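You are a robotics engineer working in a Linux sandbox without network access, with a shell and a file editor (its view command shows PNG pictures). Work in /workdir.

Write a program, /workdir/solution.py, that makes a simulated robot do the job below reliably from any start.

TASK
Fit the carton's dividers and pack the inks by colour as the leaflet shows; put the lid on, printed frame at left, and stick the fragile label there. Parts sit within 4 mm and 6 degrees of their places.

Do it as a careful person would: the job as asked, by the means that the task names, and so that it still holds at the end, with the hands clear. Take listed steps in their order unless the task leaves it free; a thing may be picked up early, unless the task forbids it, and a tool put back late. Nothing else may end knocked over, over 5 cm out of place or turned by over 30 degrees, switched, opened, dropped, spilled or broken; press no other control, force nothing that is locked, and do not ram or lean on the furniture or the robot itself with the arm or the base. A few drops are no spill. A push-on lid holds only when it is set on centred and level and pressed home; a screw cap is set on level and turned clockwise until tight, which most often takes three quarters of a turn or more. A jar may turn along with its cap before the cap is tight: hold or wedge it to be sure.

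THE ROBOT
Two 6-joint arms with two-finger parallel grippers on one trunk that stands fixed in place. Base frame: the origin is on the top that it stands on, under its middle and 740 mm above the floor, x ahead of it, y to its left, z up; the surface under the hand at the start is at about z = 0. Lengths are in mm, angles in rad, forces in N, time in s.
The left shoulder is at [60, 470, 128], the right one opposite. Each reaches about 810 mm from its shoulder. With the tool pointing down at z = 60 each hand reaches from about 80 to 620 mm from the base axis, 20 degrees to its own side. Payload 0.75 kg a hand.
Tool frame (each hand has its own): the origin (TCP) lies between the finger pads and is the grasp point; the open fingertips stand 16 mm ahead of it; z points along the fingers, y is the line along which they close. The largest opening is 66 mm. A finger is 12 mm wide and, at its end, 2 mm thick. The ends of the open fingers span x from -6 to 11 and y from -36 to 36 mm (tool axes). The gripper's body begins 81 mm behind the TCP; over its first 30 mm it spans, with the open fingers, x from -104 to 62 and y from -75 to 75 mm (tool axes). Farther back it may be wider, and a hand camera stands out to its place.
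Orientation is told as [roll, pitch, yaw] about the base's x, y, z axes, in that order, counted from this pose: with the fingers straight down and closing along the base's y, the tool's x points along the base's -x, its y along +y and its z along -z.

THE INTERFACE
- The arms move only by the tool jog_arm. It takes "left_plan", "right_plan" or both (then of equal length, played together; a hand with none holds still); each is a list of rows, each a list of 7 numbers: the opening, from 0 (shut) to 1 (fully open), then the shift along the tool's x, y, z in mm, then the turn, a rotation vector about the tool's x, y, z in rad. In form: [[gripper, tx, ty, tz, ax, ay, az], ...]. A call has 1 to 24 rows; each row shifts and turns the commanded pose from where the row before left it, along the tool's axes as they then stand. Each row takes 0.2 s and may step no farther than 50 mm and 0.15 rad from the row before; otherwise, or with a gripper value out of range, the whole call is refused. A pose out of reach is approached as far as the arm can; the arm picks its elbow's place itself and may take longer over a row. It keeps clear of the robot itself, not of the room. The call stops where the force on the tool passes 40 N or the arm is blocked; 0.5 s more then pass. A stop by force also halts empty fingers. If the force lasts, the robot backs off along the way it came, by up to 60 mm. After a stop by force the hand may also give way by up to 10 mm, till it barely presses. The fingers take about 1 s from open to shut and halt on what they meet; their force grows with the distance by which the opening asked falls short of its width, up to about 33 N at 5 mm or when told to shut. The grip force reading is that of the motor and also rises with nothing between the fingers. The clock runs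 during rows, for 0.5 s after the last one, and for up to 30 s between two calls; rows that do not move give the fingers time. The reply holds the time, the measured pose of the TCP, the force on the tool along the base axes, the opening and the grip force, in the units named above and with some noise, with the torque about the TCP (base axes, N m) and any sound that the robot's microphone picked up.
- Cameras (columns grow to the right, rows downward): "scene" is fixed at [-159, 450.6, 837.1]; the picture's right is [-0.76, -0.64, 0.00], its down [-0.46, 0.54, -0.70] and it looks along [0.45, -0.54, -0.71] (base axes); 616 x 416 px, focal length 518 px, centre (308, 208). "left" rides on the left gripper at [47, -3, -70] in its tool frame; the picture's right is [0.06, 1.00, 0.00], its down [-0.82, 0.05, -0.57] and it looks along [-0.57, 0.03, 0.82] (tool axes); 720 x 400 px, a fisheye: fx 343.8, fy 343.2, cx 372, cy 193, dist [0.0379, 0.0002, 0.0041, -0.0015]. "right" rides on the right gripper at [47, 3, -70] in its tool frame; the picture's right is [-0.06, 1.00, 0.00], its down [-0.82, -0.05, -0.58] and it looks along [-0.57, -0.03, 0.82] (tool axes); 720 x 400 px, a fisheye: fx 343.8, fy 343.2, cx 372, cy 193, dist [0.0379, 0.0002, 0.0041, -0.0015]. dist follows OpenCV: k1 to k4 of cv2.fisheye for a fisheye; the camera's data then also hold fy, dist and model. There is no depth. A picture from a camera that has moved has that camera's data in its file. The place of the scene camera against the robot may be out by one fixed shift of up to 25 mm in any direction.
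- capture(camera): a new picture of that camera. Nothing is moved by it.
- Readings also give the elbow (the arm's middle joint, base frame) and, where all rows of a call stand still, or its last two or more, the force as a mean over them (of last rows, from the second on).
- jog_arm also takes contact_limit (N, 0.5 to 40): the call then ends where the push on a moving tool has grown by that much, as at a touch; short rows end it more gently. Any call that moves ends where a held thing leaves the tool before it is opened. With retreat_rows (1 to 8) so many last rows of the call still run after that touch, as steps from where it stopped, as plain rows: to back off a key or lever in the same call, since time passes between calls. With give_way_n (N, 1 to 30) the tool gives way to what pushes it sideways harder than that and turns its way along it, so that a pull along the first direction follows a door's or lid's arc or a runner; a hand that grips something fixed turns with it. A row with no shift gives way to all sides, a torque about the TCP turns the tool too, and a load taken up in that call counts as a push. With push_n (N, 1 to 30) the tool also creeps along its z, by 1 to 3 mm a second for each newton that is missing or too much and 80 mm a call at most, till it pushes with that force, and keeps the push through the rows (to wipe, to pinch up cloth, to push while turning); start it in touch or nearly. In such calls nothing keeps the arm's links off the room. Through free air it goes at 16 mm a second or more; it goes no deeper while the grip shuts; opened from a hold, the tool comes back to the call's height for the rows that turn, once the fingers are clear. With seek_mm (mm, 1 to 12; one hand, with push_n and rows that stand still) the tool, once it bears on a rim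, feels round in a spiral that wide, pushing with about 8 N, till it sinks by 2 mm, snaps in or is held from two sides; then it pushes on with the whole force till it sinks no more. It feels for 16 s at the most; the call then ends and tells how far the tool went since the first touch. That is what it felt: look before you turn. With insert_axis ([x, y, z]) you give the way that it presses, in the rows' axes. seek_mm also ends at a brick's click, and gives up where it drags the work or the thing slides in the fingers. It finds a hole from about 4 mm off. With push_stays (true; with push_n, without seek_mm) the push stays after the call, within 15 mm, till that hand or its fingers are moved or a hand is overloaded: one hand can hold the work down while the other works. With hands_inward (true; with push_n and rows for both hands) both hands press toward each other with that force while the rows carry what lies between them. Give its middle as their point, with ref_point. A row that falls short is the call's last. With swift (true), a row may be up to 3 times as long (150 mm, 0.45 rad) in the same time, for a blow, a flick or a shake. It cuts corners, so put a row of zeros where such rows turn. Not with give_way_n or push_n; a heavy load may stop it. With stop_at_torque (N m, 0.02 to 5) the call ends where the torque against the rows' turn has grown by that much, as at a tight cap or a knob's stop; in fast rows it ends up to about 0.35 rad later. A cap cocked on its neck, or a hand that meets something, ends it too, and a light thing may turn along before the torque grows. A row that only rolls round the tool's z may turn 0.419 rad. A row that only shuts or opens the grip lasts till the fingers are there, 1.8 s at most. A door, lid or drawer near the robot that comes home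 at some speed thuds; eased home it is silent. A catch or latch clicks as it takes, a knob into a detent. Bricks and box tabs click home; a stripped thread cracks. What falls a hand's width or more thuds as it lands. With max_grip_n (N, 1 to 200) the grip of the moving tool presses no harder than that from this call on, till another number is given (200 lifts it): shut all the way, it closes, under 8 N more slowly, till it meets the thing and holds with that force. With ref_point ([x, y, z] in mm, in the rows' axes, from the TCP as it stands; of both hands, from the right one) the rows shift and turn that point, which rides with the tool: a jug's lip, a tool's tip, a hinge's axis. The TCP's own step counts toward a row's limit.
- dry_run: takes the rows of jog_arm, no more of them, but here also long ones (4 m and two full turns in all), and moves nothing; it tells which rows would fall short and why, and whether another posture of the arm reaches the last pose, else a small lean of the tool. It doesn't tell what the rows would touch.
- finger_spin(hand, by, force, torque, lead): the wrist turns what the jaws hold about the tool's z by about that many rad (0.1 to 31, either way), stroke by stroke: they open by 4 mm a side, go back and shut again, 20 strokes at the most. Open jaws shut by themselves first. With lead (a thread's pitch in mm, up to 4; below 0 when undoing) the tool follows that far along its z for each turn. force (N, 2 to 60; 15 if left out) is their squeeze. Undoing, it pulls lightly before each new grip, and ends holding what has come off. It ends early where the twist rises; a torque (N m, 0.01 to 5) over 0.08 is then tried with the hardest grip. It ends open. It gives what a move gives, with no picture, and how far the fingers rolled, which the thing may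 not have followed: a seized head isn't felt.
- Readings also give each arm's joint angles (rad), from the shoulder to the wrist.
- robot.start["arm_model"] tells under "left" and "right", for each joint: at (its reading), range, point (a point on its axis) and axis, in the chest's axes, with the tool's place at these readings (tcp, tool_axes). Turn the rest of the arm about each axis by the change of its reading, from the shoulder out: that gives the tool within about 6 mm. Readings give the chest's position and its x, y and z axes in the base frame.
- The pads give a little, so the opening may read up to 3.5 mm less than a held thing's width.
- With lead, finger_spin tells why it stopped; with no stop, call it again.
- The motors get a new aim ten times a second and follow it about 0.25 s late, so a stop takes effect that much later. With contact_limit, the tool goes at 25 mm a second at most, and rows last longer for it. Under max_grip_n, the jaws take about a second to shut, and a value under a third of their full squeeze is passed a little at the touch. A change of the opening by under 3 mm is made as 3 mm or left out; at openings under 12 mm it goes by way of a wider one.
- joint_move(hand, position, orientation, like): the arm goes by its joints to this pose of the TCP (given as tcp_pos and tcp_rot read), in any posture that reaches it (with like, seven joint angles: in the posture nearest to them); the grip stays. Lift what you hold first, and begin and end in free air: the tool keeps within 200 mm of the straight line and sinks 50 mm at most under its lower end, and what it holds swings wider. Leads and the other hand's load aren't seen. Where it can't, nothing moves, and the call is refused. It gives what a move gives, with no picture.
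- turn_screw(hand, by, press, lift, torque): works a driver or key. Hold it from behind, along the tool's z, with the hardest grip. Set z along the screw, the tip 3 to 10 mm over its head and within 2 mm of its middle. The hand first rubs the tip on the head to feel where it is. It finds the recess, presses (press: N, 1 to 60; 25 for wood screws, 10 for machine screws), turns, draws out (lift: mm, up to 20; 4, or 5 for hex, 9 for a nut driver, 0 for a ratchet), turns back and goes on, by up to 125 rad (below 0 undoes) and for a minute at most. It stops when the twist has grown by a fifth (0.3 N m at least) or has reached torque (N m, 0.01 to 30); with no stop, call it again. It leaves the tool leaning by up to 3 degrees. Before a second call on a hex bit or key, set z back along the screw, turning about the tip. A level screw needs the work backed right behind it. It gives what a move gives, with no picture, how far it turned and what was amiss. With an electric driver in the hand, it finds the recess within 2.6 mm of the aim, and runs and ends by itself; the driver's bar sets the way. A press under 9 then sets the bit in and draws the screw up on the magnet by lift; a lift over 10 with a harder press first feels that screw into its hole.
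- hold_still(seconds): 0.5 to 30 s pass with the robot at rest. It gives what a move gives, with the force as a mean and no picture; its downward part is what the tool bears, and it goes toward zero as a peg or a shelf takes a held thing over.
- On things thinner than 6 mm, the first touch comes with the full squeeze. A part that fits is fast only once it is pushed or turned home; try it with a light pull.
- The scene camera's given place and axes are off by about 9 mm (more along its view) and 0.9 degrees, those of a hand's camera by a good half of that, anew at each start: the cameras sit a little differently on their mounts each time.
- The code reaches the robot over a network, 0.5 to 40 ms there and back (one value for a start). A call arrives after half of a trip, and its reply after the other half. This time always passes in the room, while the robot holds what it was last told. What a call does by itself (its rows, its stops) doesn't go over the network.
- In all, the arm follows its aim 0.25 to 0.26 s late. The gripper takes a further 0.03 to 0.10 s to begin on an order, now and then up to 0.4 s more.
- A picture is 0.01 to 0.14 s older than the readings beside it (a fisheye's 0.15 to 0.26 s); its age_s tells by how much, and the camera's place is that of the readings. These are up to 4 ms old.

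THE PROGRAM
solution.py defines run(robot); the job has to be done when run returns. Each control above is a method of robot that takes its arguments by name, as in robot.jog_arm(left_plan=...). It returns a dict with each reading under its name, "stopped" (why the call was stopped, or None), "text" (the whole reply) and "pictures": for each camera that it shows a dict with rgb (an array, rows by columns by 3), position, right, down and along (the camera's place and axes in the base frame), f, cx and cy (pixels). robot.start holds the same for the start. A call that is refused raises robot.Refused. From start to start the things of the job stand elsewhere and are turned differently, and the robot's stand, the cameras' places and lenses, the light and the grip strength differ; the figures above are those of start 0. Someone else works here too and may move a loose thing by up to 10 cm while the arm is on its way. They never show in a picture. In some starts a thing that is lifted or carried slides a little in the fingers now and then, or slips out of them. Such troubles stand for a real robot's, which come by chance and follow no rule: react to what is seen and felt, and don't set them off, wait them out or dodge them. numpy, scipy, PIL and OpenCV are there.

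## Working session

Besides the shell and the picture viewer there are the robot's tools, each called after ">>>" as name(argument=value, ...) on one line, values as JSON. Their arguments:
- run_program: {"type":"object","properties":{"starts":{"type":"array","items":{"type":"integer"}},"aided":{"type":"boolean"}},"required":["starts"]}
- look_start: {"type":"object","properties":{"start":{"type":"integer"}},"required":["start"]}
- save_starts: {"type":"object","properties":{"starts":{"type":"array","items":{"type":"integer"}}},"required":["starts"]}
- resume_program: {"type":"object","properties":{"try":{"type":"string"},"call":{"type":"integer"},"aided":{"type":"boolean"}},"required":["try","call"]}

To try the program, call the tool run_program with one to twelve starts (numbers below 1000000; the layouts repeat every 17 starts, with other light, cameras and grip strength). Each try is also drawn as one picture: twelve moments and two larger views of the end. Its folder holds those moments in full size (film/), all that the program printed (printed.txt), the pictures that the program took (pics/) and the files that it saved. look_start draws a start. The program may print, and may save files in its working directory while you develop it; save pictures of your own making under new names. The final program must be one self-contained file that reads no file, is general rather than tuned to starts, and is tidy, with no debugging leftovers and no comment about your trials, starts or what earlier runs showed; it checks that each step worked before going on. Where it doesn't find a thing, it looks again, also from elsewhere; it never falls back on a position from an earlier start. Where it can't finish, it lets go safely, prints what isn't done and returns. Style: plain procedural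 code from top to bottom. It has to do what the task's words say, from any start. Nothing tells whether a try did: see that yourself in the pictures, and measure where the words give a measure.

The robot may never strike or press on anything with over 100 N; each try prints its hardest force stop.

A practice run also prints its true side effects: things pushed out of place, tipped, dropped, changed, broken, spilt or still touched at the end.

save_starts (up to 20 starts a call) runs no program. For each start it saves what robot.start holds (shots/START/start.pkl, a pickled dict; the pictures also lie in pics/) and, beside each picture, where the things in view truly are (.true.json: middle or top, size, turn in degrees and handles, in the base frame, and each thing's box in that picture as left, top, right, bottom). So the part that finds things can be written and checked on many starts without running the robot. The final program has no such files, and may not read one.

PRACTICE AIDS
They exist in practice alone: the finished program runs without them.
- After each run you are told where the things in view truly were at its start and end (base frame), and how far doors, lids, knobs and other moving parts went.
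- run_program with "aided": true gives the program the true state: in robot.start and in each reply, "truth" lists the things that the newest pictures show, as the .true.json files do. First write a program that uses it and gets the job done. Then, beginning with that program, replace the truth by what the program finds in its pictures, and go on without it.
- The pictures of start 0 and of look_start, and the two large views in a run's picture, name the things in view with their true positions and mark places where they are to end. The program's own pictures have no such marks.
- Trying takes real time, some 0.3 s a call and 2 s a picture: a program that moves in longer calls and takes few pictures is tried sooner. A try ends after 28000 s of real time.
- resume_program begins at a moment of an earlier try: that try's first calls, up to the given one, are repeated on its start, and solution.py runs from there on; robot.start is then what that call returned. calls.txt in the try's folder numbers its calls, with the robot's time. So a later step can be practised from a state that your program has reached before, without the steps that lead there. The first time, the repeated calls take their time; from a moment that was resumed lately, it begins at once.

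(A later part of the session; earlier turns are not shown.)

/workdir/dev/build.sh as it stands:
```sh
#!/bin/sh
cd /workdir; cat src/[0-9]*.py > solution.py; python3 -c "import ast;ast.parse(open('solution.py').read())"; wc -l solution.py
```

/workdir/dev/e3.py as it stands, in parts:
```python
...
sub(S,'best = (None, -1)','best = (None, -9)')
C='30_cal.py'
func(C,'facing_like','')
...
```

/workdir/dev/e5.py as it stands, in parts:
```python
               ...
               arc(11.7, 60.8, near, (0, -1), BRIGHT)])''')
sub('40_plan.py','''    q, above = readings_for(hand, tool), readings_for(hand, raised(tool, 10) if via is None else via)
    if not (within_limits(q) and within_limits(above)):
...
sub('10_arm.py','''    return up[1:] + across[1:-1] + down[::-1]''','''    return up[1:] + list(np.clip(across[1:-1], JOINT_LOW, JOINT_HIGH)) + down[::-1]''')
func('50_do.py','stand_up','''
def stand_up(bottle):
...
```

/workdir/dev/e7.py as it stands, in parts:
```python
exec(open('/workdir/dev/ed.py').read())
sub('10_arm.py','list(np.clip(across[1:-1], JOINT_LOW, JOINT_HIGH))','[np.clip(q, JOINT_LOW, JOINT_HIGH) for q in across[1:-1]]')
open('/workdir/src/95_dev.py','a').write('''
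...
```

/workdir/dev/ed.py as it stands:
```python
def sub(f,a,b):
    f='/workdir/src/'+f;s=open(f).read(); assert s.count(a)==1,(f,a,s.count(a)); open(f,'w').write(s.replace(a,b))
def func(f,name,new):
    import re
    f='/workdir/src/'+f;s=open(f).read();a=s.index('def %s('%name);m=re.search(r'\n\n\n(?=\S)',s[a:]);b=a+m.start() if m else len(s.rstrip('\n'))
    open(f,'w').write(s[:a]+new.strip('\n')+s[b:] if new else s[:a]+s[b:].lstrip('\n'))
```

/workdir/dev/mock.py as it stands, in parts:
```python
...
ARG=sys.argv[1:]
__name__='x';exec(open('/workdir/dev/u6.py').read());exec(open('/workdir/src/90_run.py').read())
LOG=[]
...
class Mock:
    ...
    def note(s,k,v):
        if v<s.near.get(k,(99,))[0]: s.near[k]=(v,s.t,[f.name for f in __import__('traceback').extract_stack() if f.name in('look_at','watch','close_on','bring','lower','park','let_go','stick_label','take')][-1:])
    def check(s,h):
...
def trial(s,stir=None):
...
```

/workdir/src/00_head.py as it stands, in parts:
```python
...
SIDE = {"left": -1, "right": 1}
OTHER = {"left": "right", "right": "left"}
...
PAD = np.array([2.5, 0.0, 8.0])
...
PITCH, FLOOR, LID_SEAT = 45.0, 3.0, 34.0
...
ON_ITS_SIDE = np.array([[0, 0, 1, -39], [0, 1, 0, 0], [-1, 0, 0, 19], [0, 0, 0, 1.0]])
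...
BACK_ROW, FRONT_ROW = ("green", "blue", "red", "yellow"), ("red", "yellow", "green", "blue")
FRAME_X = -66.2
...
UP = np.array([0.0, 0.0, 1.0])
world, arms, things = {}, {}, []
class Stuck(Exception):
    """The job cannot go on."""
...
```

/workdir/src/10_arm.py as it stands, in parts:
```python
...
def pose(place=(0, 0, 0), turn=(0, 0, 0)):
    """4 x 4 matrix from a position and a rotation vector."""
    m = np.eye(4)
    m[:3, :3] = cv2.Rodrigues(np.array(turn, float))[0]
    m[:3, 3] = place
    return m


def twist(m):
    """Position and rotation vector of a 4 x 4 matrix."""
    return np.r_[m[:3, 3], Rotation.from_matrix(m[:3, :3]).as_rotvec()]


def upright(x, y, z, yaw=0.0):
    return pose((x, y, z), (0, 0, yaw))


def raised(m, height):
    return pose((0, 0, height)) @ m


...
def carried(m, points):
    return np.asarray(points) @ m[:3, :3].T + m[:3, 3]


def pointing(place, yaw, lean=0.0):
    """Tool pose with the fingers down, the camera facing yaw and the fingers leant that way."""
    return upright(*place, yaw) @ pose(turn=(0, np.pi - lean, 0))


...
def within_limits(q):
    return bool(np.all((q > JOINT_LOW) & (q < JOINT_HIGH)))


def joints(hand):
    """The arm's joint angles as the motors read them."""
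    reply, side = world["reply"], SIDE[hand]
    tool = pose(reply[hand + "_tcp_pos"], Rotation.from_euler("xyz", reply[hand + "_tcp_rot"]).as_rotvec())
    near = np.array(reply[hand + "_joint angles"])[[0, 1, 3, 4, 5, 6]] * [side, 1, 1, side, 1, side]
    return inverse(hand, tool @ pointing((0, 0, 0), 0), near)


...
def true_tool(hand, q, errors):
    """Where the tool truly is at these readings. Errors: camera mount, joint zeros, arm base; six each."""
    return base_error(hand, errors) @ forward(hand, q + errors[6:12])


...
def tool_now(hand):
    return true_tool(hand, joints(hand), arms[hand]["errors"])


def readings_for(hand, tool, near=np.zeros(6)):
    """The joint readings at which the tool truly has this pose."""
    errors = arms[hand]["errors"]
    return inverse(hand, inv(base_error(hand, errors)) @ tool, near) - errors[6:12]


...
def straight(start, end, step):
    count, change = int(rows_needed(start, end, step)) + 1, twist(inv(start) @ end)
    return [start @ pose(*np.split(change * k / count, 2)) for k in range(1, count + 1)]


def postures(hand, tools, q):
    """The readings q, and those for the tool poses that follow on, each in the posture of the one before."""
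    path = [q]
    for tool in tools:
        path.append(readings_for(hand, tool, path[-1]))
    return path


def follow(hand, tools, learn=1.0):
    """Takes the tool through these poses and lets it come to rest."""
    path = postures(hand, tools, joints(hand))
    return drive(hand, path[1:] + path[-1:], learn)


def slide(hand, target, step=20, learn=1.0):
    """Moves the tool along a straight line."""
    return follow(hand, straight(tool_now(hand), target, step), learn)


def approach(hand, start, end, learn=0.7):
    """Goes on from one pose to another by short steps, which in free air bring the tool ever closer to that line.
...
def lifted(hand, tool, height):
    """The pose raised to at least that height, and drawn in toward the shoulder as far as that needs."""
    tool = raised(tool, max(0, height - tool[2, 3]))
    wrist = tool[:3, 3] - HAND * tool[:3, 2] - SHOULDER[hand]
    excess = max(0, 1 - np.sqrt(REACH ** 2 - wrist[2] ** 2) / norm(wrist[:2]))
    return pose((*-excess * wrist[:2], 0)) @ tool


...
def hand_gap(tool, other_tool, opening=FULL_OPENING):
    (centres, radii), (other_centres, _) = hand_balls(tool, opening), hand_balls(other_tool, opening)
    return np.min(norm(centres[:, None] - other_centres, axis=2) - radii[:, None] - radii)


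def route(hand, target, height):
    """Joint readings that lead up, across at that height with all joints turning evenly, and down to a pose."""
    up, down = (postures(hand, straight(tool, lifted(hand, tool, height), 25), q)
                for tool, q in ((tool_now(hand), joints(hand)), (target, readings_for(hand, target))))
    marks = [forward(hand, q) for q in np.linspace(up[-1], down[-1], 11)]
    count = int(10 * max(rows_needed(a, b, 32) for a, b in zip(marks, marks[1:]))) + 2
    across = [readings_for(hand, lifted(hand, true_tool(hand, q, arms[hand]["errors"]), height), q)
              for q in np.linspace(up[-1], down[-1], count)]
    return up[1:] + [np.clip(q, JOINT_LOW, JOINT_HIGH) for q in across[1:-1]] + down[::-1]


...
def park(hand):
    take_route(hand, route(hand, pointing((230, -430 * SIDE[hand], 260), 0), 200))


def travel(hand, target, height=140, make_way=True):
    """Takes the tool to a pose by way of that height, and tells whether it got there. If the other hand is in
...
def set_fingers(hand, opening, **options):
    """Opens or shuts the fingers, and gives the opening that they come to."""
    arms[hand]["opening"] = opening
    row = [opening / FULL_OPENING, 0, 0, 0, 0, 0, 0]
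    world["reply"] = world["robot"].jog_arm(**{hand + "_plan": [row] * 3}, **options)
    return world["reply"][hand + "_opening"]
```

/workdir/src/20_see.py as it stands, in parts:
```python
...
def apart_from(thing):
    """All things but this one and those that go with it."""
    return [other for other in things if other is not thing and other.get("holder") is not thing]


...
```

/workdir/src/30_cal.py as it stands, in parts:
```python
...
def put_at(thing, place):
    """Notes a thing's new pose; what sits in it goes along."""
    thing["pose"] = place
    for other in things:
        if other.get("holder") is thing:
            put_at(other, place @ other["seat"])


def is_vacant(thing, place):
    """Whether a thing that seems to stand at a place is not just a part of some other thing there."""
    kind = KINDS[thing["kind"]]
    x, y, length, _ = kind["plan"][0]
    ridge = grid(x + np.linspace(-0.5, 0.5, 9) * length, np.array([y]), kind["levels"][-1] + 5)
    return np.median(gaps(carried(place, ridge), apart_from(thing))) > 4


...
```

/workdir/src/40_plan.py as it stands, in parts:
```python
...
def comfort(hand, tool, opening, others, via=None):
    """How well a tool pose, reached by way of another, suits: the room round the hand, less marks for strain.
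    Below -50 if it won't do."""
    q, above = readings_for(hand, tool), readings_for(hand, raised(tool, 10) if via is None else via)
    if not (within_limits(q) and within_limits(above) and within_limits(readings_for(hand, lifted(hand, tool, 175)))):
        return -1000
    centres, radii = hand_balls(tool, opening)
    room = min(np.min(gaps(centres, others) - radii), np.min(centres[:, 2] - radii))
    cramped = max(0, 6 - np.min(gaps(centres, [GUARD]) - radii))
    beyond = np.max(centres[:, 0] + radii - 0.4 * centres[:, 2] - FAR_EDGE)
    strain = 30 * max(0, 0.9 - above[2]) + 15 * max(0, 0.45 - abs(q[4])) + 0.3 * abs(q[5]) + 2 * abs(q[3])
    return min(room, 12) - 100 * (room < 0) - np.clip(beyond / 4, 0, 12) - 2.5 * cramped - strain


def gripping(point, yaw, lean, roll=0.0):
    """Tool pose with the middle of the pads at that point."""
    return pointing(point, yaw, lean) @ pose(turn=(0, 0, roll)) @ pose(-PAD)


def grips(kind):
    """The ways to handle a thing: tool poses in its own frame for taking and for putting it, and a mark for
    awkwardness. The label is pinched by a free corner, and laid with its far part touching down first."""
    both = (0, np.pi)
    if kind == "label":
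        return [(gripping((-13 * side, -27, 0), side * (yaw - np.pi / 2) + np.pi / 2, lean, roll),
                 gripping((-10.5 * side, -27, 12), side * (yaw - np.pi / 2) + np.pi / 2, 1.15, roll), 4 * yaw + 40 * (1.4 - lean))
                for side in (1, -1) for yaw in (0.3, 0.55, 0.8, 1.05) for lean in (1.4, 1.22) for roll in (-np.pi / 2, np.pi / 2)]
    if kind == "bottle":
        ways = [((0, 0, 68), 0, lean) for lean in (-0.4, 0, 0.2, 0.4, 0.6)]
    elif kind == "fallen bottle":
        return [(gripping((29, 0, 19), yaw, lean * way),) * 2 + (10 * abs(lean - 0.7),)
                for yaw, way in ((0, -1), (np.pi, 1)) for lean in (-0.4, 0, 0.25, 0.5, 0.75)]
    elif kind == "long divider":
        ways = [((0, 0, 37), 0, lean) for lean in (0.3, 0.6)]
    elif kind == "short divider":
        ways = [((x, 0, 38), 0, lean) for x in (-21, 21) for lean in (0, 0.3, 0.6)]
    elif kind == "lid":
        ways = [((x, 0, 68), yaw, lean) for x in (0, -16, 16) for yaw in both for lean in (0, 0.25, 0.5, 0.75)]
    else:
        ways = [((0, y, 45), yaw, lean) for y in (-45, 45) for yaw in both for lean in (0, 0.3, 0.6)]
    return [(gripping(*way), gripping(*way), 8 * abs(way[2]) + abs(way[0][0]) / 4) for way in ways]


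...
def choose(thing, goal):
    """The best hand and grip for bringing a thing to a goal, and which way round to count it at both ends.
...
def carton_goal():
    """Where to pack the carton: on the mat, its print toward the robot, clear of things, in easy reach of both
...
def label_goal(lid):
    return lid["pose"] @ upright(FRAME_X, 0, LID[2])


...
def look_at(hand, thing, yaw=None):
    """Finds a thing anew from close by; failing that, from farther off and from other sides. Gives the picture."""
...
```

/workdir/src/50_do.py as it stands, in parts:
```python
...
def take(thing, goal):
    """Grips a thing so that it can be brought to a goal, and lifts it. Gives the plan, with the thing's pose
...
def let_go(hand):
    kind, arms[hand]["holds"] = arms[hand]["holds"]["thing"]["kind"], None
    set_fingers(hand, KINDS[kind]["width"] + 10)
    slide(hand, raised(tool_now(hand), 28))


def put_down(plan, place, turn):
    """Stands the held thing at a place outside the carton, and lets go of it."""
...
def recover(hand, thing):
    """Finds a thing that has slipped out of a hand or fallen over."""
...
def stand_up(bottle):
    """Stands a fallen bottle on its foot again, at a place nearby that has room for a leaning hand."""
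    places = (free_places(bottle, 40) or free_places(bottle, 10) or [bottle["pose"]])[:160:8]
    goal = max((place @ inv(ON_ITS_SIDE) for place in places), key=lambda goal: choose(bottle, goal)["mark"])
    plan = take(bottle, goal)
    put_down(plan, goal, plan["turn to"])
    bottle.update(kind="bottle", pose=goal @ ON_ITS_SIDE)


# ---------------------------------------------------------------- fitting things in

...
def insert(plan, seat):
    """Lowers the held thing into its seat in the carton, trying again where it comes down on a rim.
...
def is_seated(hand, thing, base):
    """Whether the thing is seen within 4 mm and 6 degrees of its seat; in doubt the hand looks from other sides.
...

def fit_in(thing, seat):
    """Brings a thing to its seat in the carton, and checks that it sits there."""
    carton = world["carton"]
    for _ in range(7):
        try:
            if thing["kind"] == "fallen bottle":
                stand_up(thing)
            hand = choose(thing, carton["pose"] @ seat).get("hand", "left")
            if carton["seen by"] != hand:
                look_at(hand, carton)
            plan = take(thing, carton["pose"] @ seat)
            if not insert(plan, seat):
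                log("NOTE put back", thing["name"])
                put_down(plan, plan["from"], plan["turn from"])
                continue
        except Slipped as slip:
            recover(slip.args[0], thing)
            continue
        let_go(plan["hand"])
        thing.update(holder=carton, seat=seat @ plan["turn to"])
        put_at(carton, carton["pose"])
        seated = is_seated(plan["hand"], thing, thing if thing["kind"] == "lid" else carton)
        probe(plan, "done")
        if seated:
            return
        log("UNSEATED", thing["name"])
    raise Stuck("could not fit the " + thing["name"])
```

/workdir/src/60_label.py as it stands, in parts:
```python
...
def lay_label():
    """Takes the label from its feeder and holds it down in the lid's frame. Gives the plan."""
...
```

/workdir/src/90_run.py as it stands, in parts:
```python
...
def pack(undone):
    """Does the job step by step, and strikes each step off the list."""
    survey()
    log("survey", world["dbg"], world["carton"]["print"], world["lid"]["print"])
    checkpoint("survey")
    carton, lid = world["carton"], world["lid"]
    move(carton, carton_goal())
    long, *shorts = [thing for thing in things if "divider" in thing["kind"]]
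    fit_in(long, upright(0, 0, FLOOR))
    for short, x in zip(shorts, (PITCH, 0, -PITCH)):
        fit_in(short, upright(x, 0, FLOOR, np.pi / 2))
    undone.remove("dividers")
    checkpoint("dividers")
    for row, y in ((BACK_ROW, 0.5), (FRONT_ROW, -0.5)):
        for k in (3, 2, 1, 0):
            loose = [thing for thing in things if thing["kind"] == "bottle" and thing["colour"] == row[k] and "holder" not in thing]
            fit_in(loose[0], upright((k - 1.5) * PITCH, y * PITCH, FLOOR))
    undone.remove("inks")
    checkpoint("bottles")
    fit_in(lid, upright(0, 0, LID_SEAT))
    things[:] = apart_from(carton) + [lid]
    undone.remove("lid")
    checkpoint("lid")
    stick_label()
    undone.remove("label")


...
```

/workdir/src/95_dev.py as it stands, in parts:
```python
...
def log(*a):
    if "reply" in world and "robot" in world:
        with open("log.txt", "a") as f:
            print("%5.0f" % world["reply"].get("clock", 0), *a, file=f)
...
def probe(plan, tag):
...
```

View /workdir/view/a.png

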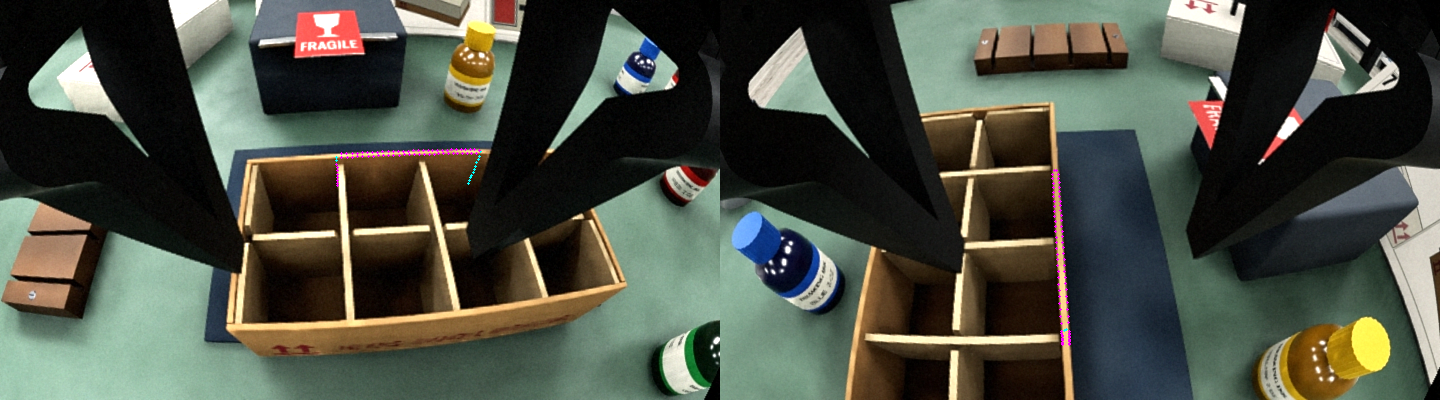

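```bash
cd /workdir && cat > dev/z2.py <<'E'
exec(open('/workdir/dev/ed.py').read())
sub('30_cal.py','apart_from(thing))) > 4','apart_from(thing))) > 8')
# D
func('50_do.py','fit_in','''
def fit_in(thing, seat):
    """Brings a thing to its seat in the carton, and checks that it sits there. Gives up a bottle that has fallen over."""
    carton = world["carton"]
    for _ in range(7):
        if thing["kind"] == "fallen bottle":
            return False
        try:
            hand = choose(thing, carton["pose"] @ seat).get("hand", "left")
            if carton["seen by"] != hand:
                look_at(hand, carton)
            plan = take(thing, carton["pose"] @ seat)
            if not insert(plan, seat):
                log("NOTE put back", thing["name"])
                put_down(plan, plan["from"], plan["turn from"])
                continue
        except Slipped as slip:
            recover(slip.args[0], thing)
            continue
        let_go(plan["hand"])
        thing.update(holder=carton, seat=seat @ plan["turn to"])
        put_at(carton, carton["pose"])
        seated = is_seated(plan["hand"], thing, thing if thing["kind"] == "lid" else carton)
        probe(plan, "done")
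        if seated:
            return True
        log("UNSEATED", thing["name"])
    raise Stuck("could not fit the " + thing["name"])


def pack_inks():
    """Fills the cells as the leaflet shows. A bottle that has fallen over waits till the others have made room round it."""
    bottles = [thing for thing in things if thing["kind"] == "bottle"]
    seats = [(row[k], upright((k - 1.5) * PITCH, y * PITCH, FLOOR))
             for row, y in ((BACK_ROW, 0.5), (FRONT_ROW, -0.5)) for k in (3, 2, 1, 0)]
    for _ in range(24):
        ready = [(i, k) for i, (colour, _) in enumerate(seats) for k, bottle in enumerate(bottles)
                 if bottle["colour"] == colour and bottle["kind"] == "bottle"]
        if not ready:
            stand_up(bottles[0])
        elif fit_in(bottles[ready[0][1]], seats[ready[0][0]][1]):
            del seats[ready[0][0]], bottles[ready[0][1]]
        if not seats:
            return
    raise Stuck("could not stand the " + bottles[0]["name"] + " up")
''')
sub('50_do.py','''    plan = take(bottle, goal)
    put_down(plan, goal, plan["turn to"])
    bottle.update(kind="bottle", pose=goal @ ON_ITS_SIDE)''','''    try:
        plan = take(bottle, goal)
        put_down(plan, goal, plan["turn to"])
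        bottle.update(kind="bottle", pose=goal @ ON_ITS_SIDE)
    except Slipped as slip:
        recover(slip.args[0], bottle)''')
sub('90_run.py','''    for row, y in ((BACK_ROW, 0.5), (FRONT_ROW, -0.5)):
        for k in (3, 2, 1, 0):
            loose = [thing for thing in things if thing["kind"] == "bottle" and thing["colour"] == row[k] and "holder" not in thing]
            fit_in(loose[0], upright((k - 1.5) * PITCH, y * PITCH, FLOOR))
''','''    pack_inks()
''')
# E
sub('40_plan.py','''gripping((-10.5 * side, -27, 12), side * (yaw - np.pi / 2) + np.pi / 2, 1.15, roll), 4 * yaw + 40 * (1.4 - lean))''',
 '''gripping((-10 * side, -27.3, 12), side * (yaw + 0.027 - np.pi / 2) + np.pi / 2, 1.15, roll), 4 * yaw + 40 * (1.4 - lean))''')
E
python3 dev/z2.py; grep -n "laid" -A14 runs/031_start42/log.txt | cut -c1-150; ls runs/031_start42/film; tail -75 runs/031_start42/calls.txt | cut -c1-100 | head -20
```

```text
170:  709    laid [ 0.4 -0.6  0.   0.   0.1  0.3]
171-  722    pin [1.9 0.8 3.3]
172-  792       refresh lid 0.15 0.40 moved 29.3
173-  793       refresh lid 0.16 0.36 moved 29.9
174-  795       refresh lid 0.14 0.30 moved 30.4
175-  798       refresh lid 0.25 0.37 moved 36.5
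176-  800       refresh lid 0.35 0.35 moved 14.0
177-  800 STUCK lost sight of the lid
178-  805 T shallow carton [283.0, -8.0, 30.0] -96.0 0
179-  805 T short divider [279.0, -52.0, 30.0] -5.0 0
180-  805 T short divider [284.0, -8.0, 30.0] -6.0 0
181-  805 T short divider [288.0, 37.0, 30.0] -4.0 0
182-  805 T red ink bottle [268.0, 63.0, 46.0] 137.0 0
183-  805 T green ink bottle [261.0, -28.0, 46.0] -13.0 1
184-  805 T blue ink bottle [257.0, -74.0, 48.0] -158.0 8
00_0s.png
01_54s.png
02_121s.png
03_183s.png
04_248s.png
05_328s.png
06_411s.png
07_496s.png
08_571s.png
09_665s.png
10_705s.png
11_805s.png
450 681.4 s capture
451 684.6 s jog_arm
452 685.8 s joint_move
453 688.7 s jog_arm
454 691.4 s jog_arm
455 691.4 s capture
456 692.8 s jog_arm
457 694.1 s jog_arm
458 695.5 s jog_arm
459 697.0 s jog_arm
460 698.9 s jog_arm
461 698.9 s capture
462 701.9 s jog_arm
463 704.6 s jog_arm
464 704.6 s capture
465 704.7 s capture
466 706.1 s jog_arm
467 707.4 s jog_arm
468 708.7 s jog_arm
469 712.3 s jog_arm
```

```bash
cd /workdir && cat > dev/z2.py <<'E'
exec(open('/workdir/dev/ed.py').read())
func('60_label.py','fingertip','''
def fingertip(point, yaw, lean):
    """Tool pose with the lower corner of the shut fingers' tip at that point."""
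    return pointing(point, yaw, lean) @ pose((-8, 0, -15.5))
''')
func('60_label.py','pressing','''
def pressing(hand, frame, spots, leans, other_tool):
    """The handiest tool poses, all turned alike, for pressing on these spots of a frame beside the other tool."""
    others = apart_from(world["label"])
    ways = [[frame @ fingertip((x, y, 0), yaw, lean) for x, y in spots]
            for yaw in np.radians(np.arange(0, 360, 30)) for lean in leans]
    return max(ways, key=lambda tools: min(comfort(hand, raised(tool, 10), 0, others) + min(hand_gap(tool, other_tool, 6), 25)
                                           for tool in tools))


def press(hand, tool):
    """Sets the shut fingertips down at a pose, and leaves them pressing there."""
    arms[hand]["opening"] = 0
    if not travel(hand, raised(tool, 35), 150, make_way=False):
        raise Stuck("could not press on the lid")
    approach(hand, raised(tool, 35), raised(tool, 12))
    slide(hand, raised(tool, -8), 4, 0)
    log("   pin", hand, (tool_now(hand) - tool)[:3, 3], joints(hand))
''')
func('60_label.py','stick_label','''
def rub_down(place):
    """The left hand presses the label on all over, while the right one keeps the lid from tipping."""
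    spots = sorted(((x, y) for x in (-14, 0, 14) for y in range(-30, 31, 15)), key=lambda spot: np.hypot(*spot))
    hold, = pressing("right", place, [(60 - FRAME_X, 0)], (0.6, 0.8), place @ fingertip((14, 0, 0), 0, 0.2))
    dabs = pressing("left", place, spots, (0.15, 0.35), hold)
    park("left")
    press("right", hold)
    press("left", dabs[0])
    for last, dab in zip(dabs, dabs[1:]):
        follow("left", [raised(last, z) for z in (3, 14)], 0)
        slide("left", raised(dab, 14))
        follow("left", [raised(dab, z) for z in (7, 0, -7, -7)], 0)
        log("      dab", (tool_now("left") - dab)[:3, 3])
    for hand in SIDE:
        slide(hand, raised(tool_now(hand), 35))


def stick_label():
    """One hand lays the label in the lid's frame and the other pins it while the first lets go; then it is pressed on."""
    label, lid, plan = world["label"], world["lid"], lay_label()
    hand, helper, goal, tool = plan["hand"], OTHER[plan["hand"]], label_goal(lid), tool_now(plan["hand"])
    del world["feeder"]["holder"]
    log("   laid", twist(inv(goal) @ tool @ plan["held"]) * (1, 1, 1, 57, 57, 57))
    pin, = pressing(helper, goal, [(-0.5 * carried(plan["grip"], PAD)[0], 10)], (0.35, 0.55), tool)
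    press(helper, pin)
    arms[hand]["holds"] = None
    set_fingers(hand, 6)
    back = -tool[:3, 2] * (1, 1, 0) / norm(tool[:2, 2])
    slide(hand, pose(32 * back + UP) @ tool, 3, 0)
    slide(hand, pose(50 * back + 50 * UP) @ tool)
    slide(helper, raised(pin, 25))
    label.update(pose=goal, holder=lid, seat=inv(lid["pose"]) @ goal)
    park(hand)
    rub_down(goal)
    seated = is_seated("left", label, lid)
    probe(plan, "done")
    if not seated:
        raise Stuck("the label does not sit in its frame")
''')
E
python3 dev/z2.py; sh dev/build.sh; sed -i "s/'stick_label','take'/'stick_label','rub_down','take'/" dev/mock.py; time python3 dev/mock.py 5 0 13 8 16 1 2>&1 | cut -c1-600
```

```text
1521 solution.py
5 723s ['MOVED carton lid [543. 136.] [440. 200.]'] [l hand/carton lid -4@653 rub_down] [r hand/carton lid -4@620 stick_label]
0 711s [] [l hand/carton lid -4@604 stick_label] [r hand/carton lid -4@634 rub_down]
13 737s ['MOVED carton lid [569. 191.] [440. 200.]'] [l hand/carton lid -4@629 stick_label] [r hand/carton lid -4@658 rub_down]
8 659s [] [l hand/carton lid -4@590 rub_down] [r hand/carton lid -4@559 stick_label]
16 673s [] [l hand/trunk -7@444 close_on] [l hand/carton lid -4@565 stick_label] [r hand/carton lid -4@596 rub_down]
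1 667s [] [l hand/carton lid -4@598 rub_down] [hands -10@577 park] [lid/feeder 4@512 bring] [r hand/carton lid -4@568 stick_label]
real	1m35.273s
user	1m34.807s
sys	0m0.110s
```

```bash
cd /workdir && cat > dev/z4.py <<'E'
import sys
A=sys.argv[1:];sys.argv=['x','lib']
exec(open('/workdir/dev/mock.py').read())
_park=park
def park(h):
    if world['lid'].get('holder'):
        T=[true_tool(h,q,arms[h]['errors']) for q in route(h, pointing((230, -430 * SIDE[h], 260), 0), 200)]
        o=tool_now(OTHER[h])
        print('  park',h,'gap %.0f'%min(hand_gap(t,o,6) for t in T),'from',T[0][:3,3],T[0][:3,2],T[0][:3,0],'other',o[:3,3],o[:3,2],o[:3,0])
    _park(h)
_press=press
def press(h,t):
    print('  press',h,t[:3,3],t[:3,2],t[:3,0],readings_for(h,t),'gap %.0f'%hand_gap(t,tool_now(OTHER[h]),6));_press(h,t)
def pack(undone):
    c=world['carton'];put_at(c,carton_goal());lid=world['lid'];lid.update(holder=c,pose=raised(c['pose'],LID_SEAT))
    things[:]=[t for t in things if t['kind'] in('trunk','rack','label','feeder','lid')]
    travel('left',pointing((260,0,200),0))
    stick_label()
for s in A: trial(int(s))
E
python3 dev/z4.py 1 5 2>&1 | cut -c1-250
```

```text
  press right [288.9   46.61 104.3 ] [-0.17  0.3  -0.94] [ 0.47 -0.81 -0.34] [ 1.05  0.65  1.04  0.32  1.28 -1.11] gap 22
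  park left gap -6 from [203.41  90.55 176.11] [ 0.8  -0.43 -0.41] [-0.47 -0.88 -0.  ] other [288.89  46.61 129.42] [-0.17  0.3  -0.94] [ 0.47 -0.81 -0.34]
  park left gap 260 from [229.98 430.01 260.03] [ 0. -0. -1.] [-1. -0. -0.] other [288.89  46.61 129.42] [-0.17  0.3  -0.94] [ 0.47 -0.81 -0.34]
  press right [280.   -80.55 103.54] [ 0.    0.72 -0.7 ] [-0.   -0.7  -0.72] [ 0.84  0.1   2.11  1.1   0.57 -1.58] gap 439
  press left [281.1   49.29 104.3 ] [ 0.17 -0.3  -0.94] [-0.47  0.81 -0.34] [-1.09  0.24  1.72  0.02  0.83 -0.06] gap 59
  park left gap 61 from [238.    48.29 246.08] [-0.  0. -1.] [-0.5   0.87  0.  ] other [279.99 -80.54 130.51] [-0.    0.72 -0.7 ] [-0.   -0.7  -0.72]
  park right gap 425 from [279.99 -80.54 153.67] [-0.    0.72 -0.7 ] [-0.   -0.7  -0.72] other [229.98 429.99 260.03] [ 0. -0. -1.] [-1.  0. -0.]
1 148s [] [l hand/carton lid -4@79 rub_down] [r hand/carton lid -4@49 stick_label] [hands -10@58 park]
  press right [273.09 -54.2  104.3 ] [-0.3   0.17 -0.94] [ 0.81 -0.47 -0.34] [ 0.95  0.44  1.42  0.36  1.34 -1.76] gap 26
  park left gap 33 from [216.42  14.49 176.16] [ 0.29 -0.86 -0.41] [0.95 0.32 0.  ] other [273.09 -54.2  129.36] [-0.3   0.17 -0.94] [ 0.81 -0.47 -0.34]
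  park left gap 369 from [229.98 430.01 260.03] [ 0. -0. -1.] [-1. -0. -0.] other [273.09 -54.2  129.36] [-0.3   0.17 -0.94] [ 0.81 -0.47 -0.34]
  press right [ 265.   -180.55  103.54] [ 0.    0.72 -0.7 ] [-0.   -0.7  -0.72] [ 0.62 -0.13  2.39  1.13  0.7  -1.79] gap 535
  press left [266.1  -50.71 104.3 ] [ 0.17 -0.3  -0.94] [-0.47  0.81 -0.34] [-1.21  0.52  1.28  0.07  1.   -0.19] gap 59
  park left gap 102 from [205.66 -21.82 222.84] [ 0.12 -0.21 -0.97] [-0.49  0.84 -0.25] other [ 264.99 -180.54  130.5 ] [-0.    0.72 -0.7 ] [-0.   -0.7  -0.72]
  park right gap 523 from [ 264.99 -180.54  153.67] [-0.    0.72 -0.7 ] [-0.   -0.7  -0.72] other [229.99 429.95 260.  ] [ 0.  0. -1.] [-1.  0. -0.]
5 151s [] [l hand/carton lid -4@81 rub_down] [r hand/carton lid -4@48 stick_label]
```

```bash
cd /workdir && cat > dev/z2.py <<'E'
exec(open('/workdir/dev/ed.py').read())
sub('60_label.py','''    park("left")
    press("right", hold)''','''    press("right", hold)''')
sub('60_label.py','''    park(hand)
    rub_down''','''    park(helper)
    park(hand)
    rub_down''')
E
python3 dev/z2.py; sh dev/build.sh; python3 dev/z4.py $(seq 0 16) 2>&1 | grep -v "press\|gap [0-9][0-9][0-9]" | cut -c1-110 | awk '/park/{printf "%s %s; ",$2,$4;next}{print}'
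```

```text
1521 solution.py
left 42; left 64; left 61; 0 174s [] [l hand/carton lid -4@67 stick_label] [r hand/carton lid -4@98 rub_down]
right 69; left 61; 1 157s [] [l hand/carton lid -4@87 rub_down] [r hand/carton lid -4@49 stick_label]
left 70; left 61; 2 166s [] [l hand/carton lid -4@58 stick_label] [r hand/carton lid -4@87 rub_down]
left 64; left 61; 3 175s [] [l hand/carton lid -4@66 stick_label] [r hand/carton lid -4@96 rub_down]
right 69; left 61; 4 158s [] [l hand/carton lid -4@89 rub_down] [r hand/carton lid -4@49 stick_label]
right 65; 5 159s [] [l hand/carton lid -4@89 rub_down] [r hand/carton lid -4@48 stick_label]
left 70; left 61; 6 169s [] [l hand/carton lid -4@59 stick_label] [r hand/carton lid -4@93 rub_down]
right 68; left 61; 7 158s [] [l hand/carton lid -4@88 rub_down] [r hand/carton lid -4@48 stick_label]
right 69; left 61; 8 161s [] [l hand/carton lid -4@92 rub_down] [r hand/carton lid -4@53 stick_label]
right 69; left 61; 9 161s [] [l hand/carton lid -4@91 rub_down] [r hand/carton lid -4@55 stick_label]
right 69; left 61; 10 163s [] [l hand/carton lid -4@93 rub_down] [l hand/feeder -1@30 take] [r hand/carton lid -4@55 stick_label]
left 64; left 61; 11 170s [] [l hand/carton lid -4@62 stick_label] [r hand/carton lid -4@93 rub_down]
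right 73; left 61; 12 158s [] [l hand/carton lid -4@88 rub_down] [r hand/carton lid -4@50 stick_label]
left 70; left 61; 13 165s [] [l hand/carton lid -4@57 stick_label] [r hand/carton lid -4@86 rub_down]
Not done: dividers, inks, lid, label - could not bring the label to the lid
14 86s ['LIMIT right [ 1.4  0.4  1.5  1.8 -0.4  3.1]', 'NOTE short of target right [  0.74 -56.11 -21.6    0.0
left 43; left 64; left 61; 15 174s [] [l hand/carton lid -4@67 stick_label] [r hand/carton lid -4@98 rub_down]
left 64; left 61; 16 176s [] [l hand/carton lid -4@68 stick_label] [r hand/carton lid -4@99 rub_down]
```

```bash
cd /workdir && cat > dev/z5.py <<'E'
import sys
sys.argv=['x'];exec(open('/workdir/dev/z4.py').read())
_tr=take_route
def take_route(h,path):
    if arms[h]['holds']:
        print(h,joints(h));print(np.array(path)[::max(1,len(path)//16)]);print(path[-1]);p=arms[h]['holds'];print(p['mark'],np.arctan2(p['grip'][1, 2], p['grip'][0, 2]))
    _tr(h,path)
trial(14)
E
python3 dev/z5.py 2>&1 | cut -c1-200 | head -50
```

```text
  park left gap 278 from [259.96  -0.02 200.  ] [-0. -0. -1.] [-1.  0.  0.] other [ 229.96 -430.01  256.58] [-0.02  0.   -1.  ] [-1.    0.    0.02]
  park left gap 108 from [356.03 101.58 176.73] [ 0.26 -0.4  -0.88] [-0.47  0.74 -0.48] other [387.41 -10.56 121.27] [ 0.49  0.86 -0.17] [ 0.87 -0.49 -0.  ]
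right [ 0.9   0.4   2.02 -0.25 -0.69 -1.41]
[[ 0.9   0.34  2.01 -0.27 -0.63 -1.38]
 [ 0.91  0.25  1.96 -0.26 -0.49 -1.15]
 [ 0.95  0.26  1.93 -0.12 -0.49 -0.85]
 [ 0.98  0.27  1.9   0.03 -0.48 -0.54]
 [ 1.02  0.28  1.87  0.17 -0.47 -0.24]
 [ 1.06  0.29  1.84  0.32 -0.46  0.07]
 [ 1.09  0.3   1.82  0.46 -0.46  0.37]
 [ 1.13  0.31  1.79  0.61 -0.45  0.68]
 [ 1.16  0.32  1.76  0.75 -0.44  0.98]
 [ 1.2   0.33  1.73  0.9  -0.43  1.28]
 [ 1.23  0.34  1.7   1.04 -0.42  1.59]
 [ 1.27  0.35  1.67  1.19 -0.42  1.89]
 [ 1.3   0.36  1.64  1.33 -0.41  2.2 ]
 [ 1.34  0.37  1.61  1.48 -0.4   2.5 ]
 [ 1.37  0.38  1.58  1.62 -0.39  2.81]
 [ 1.41  0.4   1.55  1.77 -0.39  3.11]]
[ 1.41  0.47  1.62  1.41 -0.38 -2.79]
3.546086996092569 2.5915926535897933
  park left gap 254 from [229.97 430.01 260.04] [ 0. -0. -1.] [-1. -0. -0.] other [233.99 128.72 197.31] [ 0.5   0.77 -0.39] [ 0.85 -0.51  0.08]
right [ 1.41  0.39  1.54  1.75 -0.38  3.03]
[[ 1.41  0.39  1.54  1.75 -0.38  3.03]
 [ 1.41  0.4   1.55  1.77 -0.39  3.11]
 [ 1.41  0.42  1.58  1.64 -0.38 -3.04]
 [ 1.41  0.44  1.6   1.52 -0.38 -2.91]
 [ 1.41  0.47  1.62  1.41 -0.38 -2.79]]
[ 1.41  0.47  1.62  1.41 -0.38 -2.79]
3.546086996092569 2.5915926535897933
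Not done: dividers, inks, lid, label - could not bring the label to the lid
right [ 1.4   0.4   1.54  1.76 -0.38  3.03]
[[ 1.4   0.4   1.54  1.76 -0.38  3.03]
 [ 1.38  0.39  1.56  1.61 -0.36  2.84]
 [ 1.35  0.38  1.57  1.46 -0.35  2.65]
 [ 1.33  0.37  1.59  1.31 -0.34  2.46]
 [ 1.3   0.36  1.61  1.16 -0.32  2.27]
 [ 1.27  0.35  1.62  1.02 -0.31  2.08]
 [ 1.25  0.34  1.64  0.87 -0.29  1.89]
 [ 1.22  0.33  1.65  0.72 -0.28  1.7 ]
 [ 1.2   0.32  1.67  0.57 -0.27  1.52]
 [ 1.17  0.31  1.69  0.42 -0.25  1.33]
 [ 1.15  0.3   1.7   0.28 -0.24  1.14]
 [ 1.12  0.29  1.72  0.13 -0.22  0.95]
 [ 1.1   0.28  1.73 -0.02 -0.21  0.76]
 [ 1.07  0.27  1.75 -0.17 -0.2   0.57]
 [ 1.05  0.26  1.77 -0.32 -0.18  0.38]
 [ 1.02  0.25  1.78 -0.46 -0.17  0.19]
 [ 1.    0.23  1.8  -0.61 -0.15  0.01]
 [ 0.97  0.22  1.81 -0.76 -0.14 -0.18]
```

```bash
cd /workdir && cat > dev/z2.py <<'E'
exec(open('/workdir/dev/ed.py').read())
sub('10_arm.py','''def route(hand, target, height):
    """Joint readings that lead up, across at that height with all joints turning evenly, and down to a pose."""
    up, down = (postures(hand, straight(tool, lifted(hand, tool, height), 25), q)
                for tool, q in ((tool_now(hand), joints(hand)), (target, readings_for(hand, target))))
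''','''def route(hand, target, height):
    """Joint readings that lead up, across at that height with all joints turning evenly, and down to a pose.
    The wrist turns over only if it would otherwise meet a limit on the way down."""
    up, *downs = (postures(hand, straight(tool, lifted(hand, tool, height), 25), readings_for(hand, tool, near))
                  for tool, near in ((tool_now(hand), joints(hand)), (target, np.zeros(6)), (target, np.full(6, np.pi))))
    down = max(downs, key=lambda path: all(map(within_limits, path)))
''')
sub('40_plan.py','''    q, above = readings_for(hand, tool), readings_for(hand, raised(tool, 10) if via is None else via)
    if not (within_limits(q) and within_limits(above) and within_limits(readings_for(hand, lifted(hand, tool, 175)))):
        return -1000
''','''    above = readings_for(hand, raised(tool, 10) if via is None else via)
    q, top = readings_for(hand, tool, above), readings_for(hand, lifted(hand, tool, 175))
    if not (within_limits(q) and within_limits(above) and within_limits(top)) or abs(q[5] - above[5]) > np.pi:
        return -1000
''')
E
python3 dev/z2.py; sh dev/build.sh; python3 dev/z5.py 2>&1 | cut -c1-200 | head -24;  python3 dev/z4.py $(seq 0 16) 2>&1 | grep -v "press\|park" | cut -c1-110
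```

```text
1524 solution.py
  park left gap 278 from [259.96  -0.02 200.  ] [-0. -0. -1.] [-1.  0.  0.] other [ 229.96 -430.01  256.58] [-0.02  0.   -1.  ] [-1.    0.    0.02]
  park left gap 108 from [356.03 101.58 176.73] [ 0.26 -0.4  -0.88] [-0.47  0.74 -0.48] other [387.41 -10.56 121.27] [ 0.49  0.86 -0.17] [ 0.87 -0.49 -0.  ]
right [ 0.9   0.4   2.02 -0.25 -0.69 -1.41]
[[ 0.9   0.34  2.01 -0.27 -0.63 -1.38]
 [ 0.9   0.29  2.   -0.3  -0.56 -1.35]
 [ 0.9   0.24  1.98 -0.33 -0.5  -1.3 ]
 [ 0.94  0.24  1.93 -0.45 -0.39 -1.16]
 [ 0.99  0.24  1.88 -0.61 -0.3  -0.99]
 [ 1.04  0.24  1.83 -0.82 -0.2  -0.75]
 [ 1.08  0.25  1.78 -1.18 -0.12 -0.37]
 [ 1.13  0.26  1.74 -1.98 -0.08  0.45]
 [ 1.18  0.28  1.69  0.14  0.09 -1.65]
 [ 1.22  0.29  1.65 -0.39  0.14 -1.11]
 [ 1.27  0.31  1.62 -0.7   0.2  -0.78]
 [ 1.32  0.34  1.59 -0.95  0.26 -0.51]
 [ 1.36  0.36  1.57 -1.17  0.32 -0.26]
 [ 1.41  0.4   1.55 -1.38  0.39 -0.03]
 [ 1.41  0.42  1.58 -1.5   0.38  0.1 ]
 [ 1.41  0.44  1.6  -1.62  0.38  0.23]
 [ 1.41  0.47  1.62 -1.74  0.38  0.36]]
[ 1.41  0.47  1.62 -1.74  0.38  0.36]
3.546086996092569 2.5915926535897933
  press left [273.09 146.6  104.3 ] [-0.3  -0.17 -0.94] [ 0.81  0.47 -0.34] [-0.82  0.21  1.76 -0.36  1.27  1.93] gap 26
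  park left gap 70 from [273.09 146.6  152.88] [-0.3  -0.17 -0.94] [ 0.81  0.47 -0.34] other [204.35  84.54 152.34] [ 0.5   0.77 -0.41] [ 0.84 -0.55 -0.  ]
0 174s [] [l hand/carton lid -4@67 stick_label] [r hand/carton lid -4@98 rub_down]
1 157s [] [l hand/carton lid -4@87 rub_down] [r hand/carton lid -4@49 stick_label]
2 166s [] [l hand/carton lid -4@58 stick_label] [r hand/carton lid -4@87 rub_down]
3 175s [] [l hand/carton lid -4@66 stick_label] [r hand/carton lid -4@96 rub_down]
4 158s [] [l hand/carton lid -4@89 rub_down] [r hand/carton lid -4@49 stick_label]
5 159s [] [l hand/carton lid -4@89 rub_down] [r hand/carton lid -4@48 stick_label]
6 167s [] [l hand/carton lid -4@59 stick_label] [r hand/carton lid -4@91 rub_down]
7 158s [] [l hand/carton lid -4@88 rub_down] [r hand/carton lid -4@48 stick_label]
8 161s [] [l hand/carton lid -4@92 rub_down] [r hand/carton lid -4@53 stick_label]
9 161s [] [l hand/carton lid -4@91 rub_down] [r hand/carton lid -4@55 stick_label]
10 163s [] [l hand/carton lid -4@93 rub_down] [l hand/feeder -1@30 take] [r hand/carton lid -4@55 stick_label]
11 170s [] [l hand/carton lid -4@62 stick_label] [r hand/carton lid -4@93 rub_down]
12 158s [] [l hand/carton lid -4@88 rub_down] [r hand/carton lid -4@50 stick_label]
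13 165s [] [l hand/carton lid -4@57 stick_label] [r hand/carton lid -4@86 rub_down]
14 166s [] [l hand/carton lid -4@58 stick_label] [r hand/carton lid -4@90 rub_down]
15 174s [] [l hand/carton lid -4@67 stick_label] [r hand/carton lid -4@98 rub_down]
16 176s [] [l hand/carton lid -4@68 stick_label] [r hand/carton lid -4@99 rub_down]
```

```bash
cd /workdir && python3 dev/mock.py 14 2>&1 | cut -c1-400; cp solution.py dev/sol_032.py
```

```text
14 717s [] [l hand/carton lid -4@610 stick_label] [r hand/carton lid -4@642 rub_down]
```

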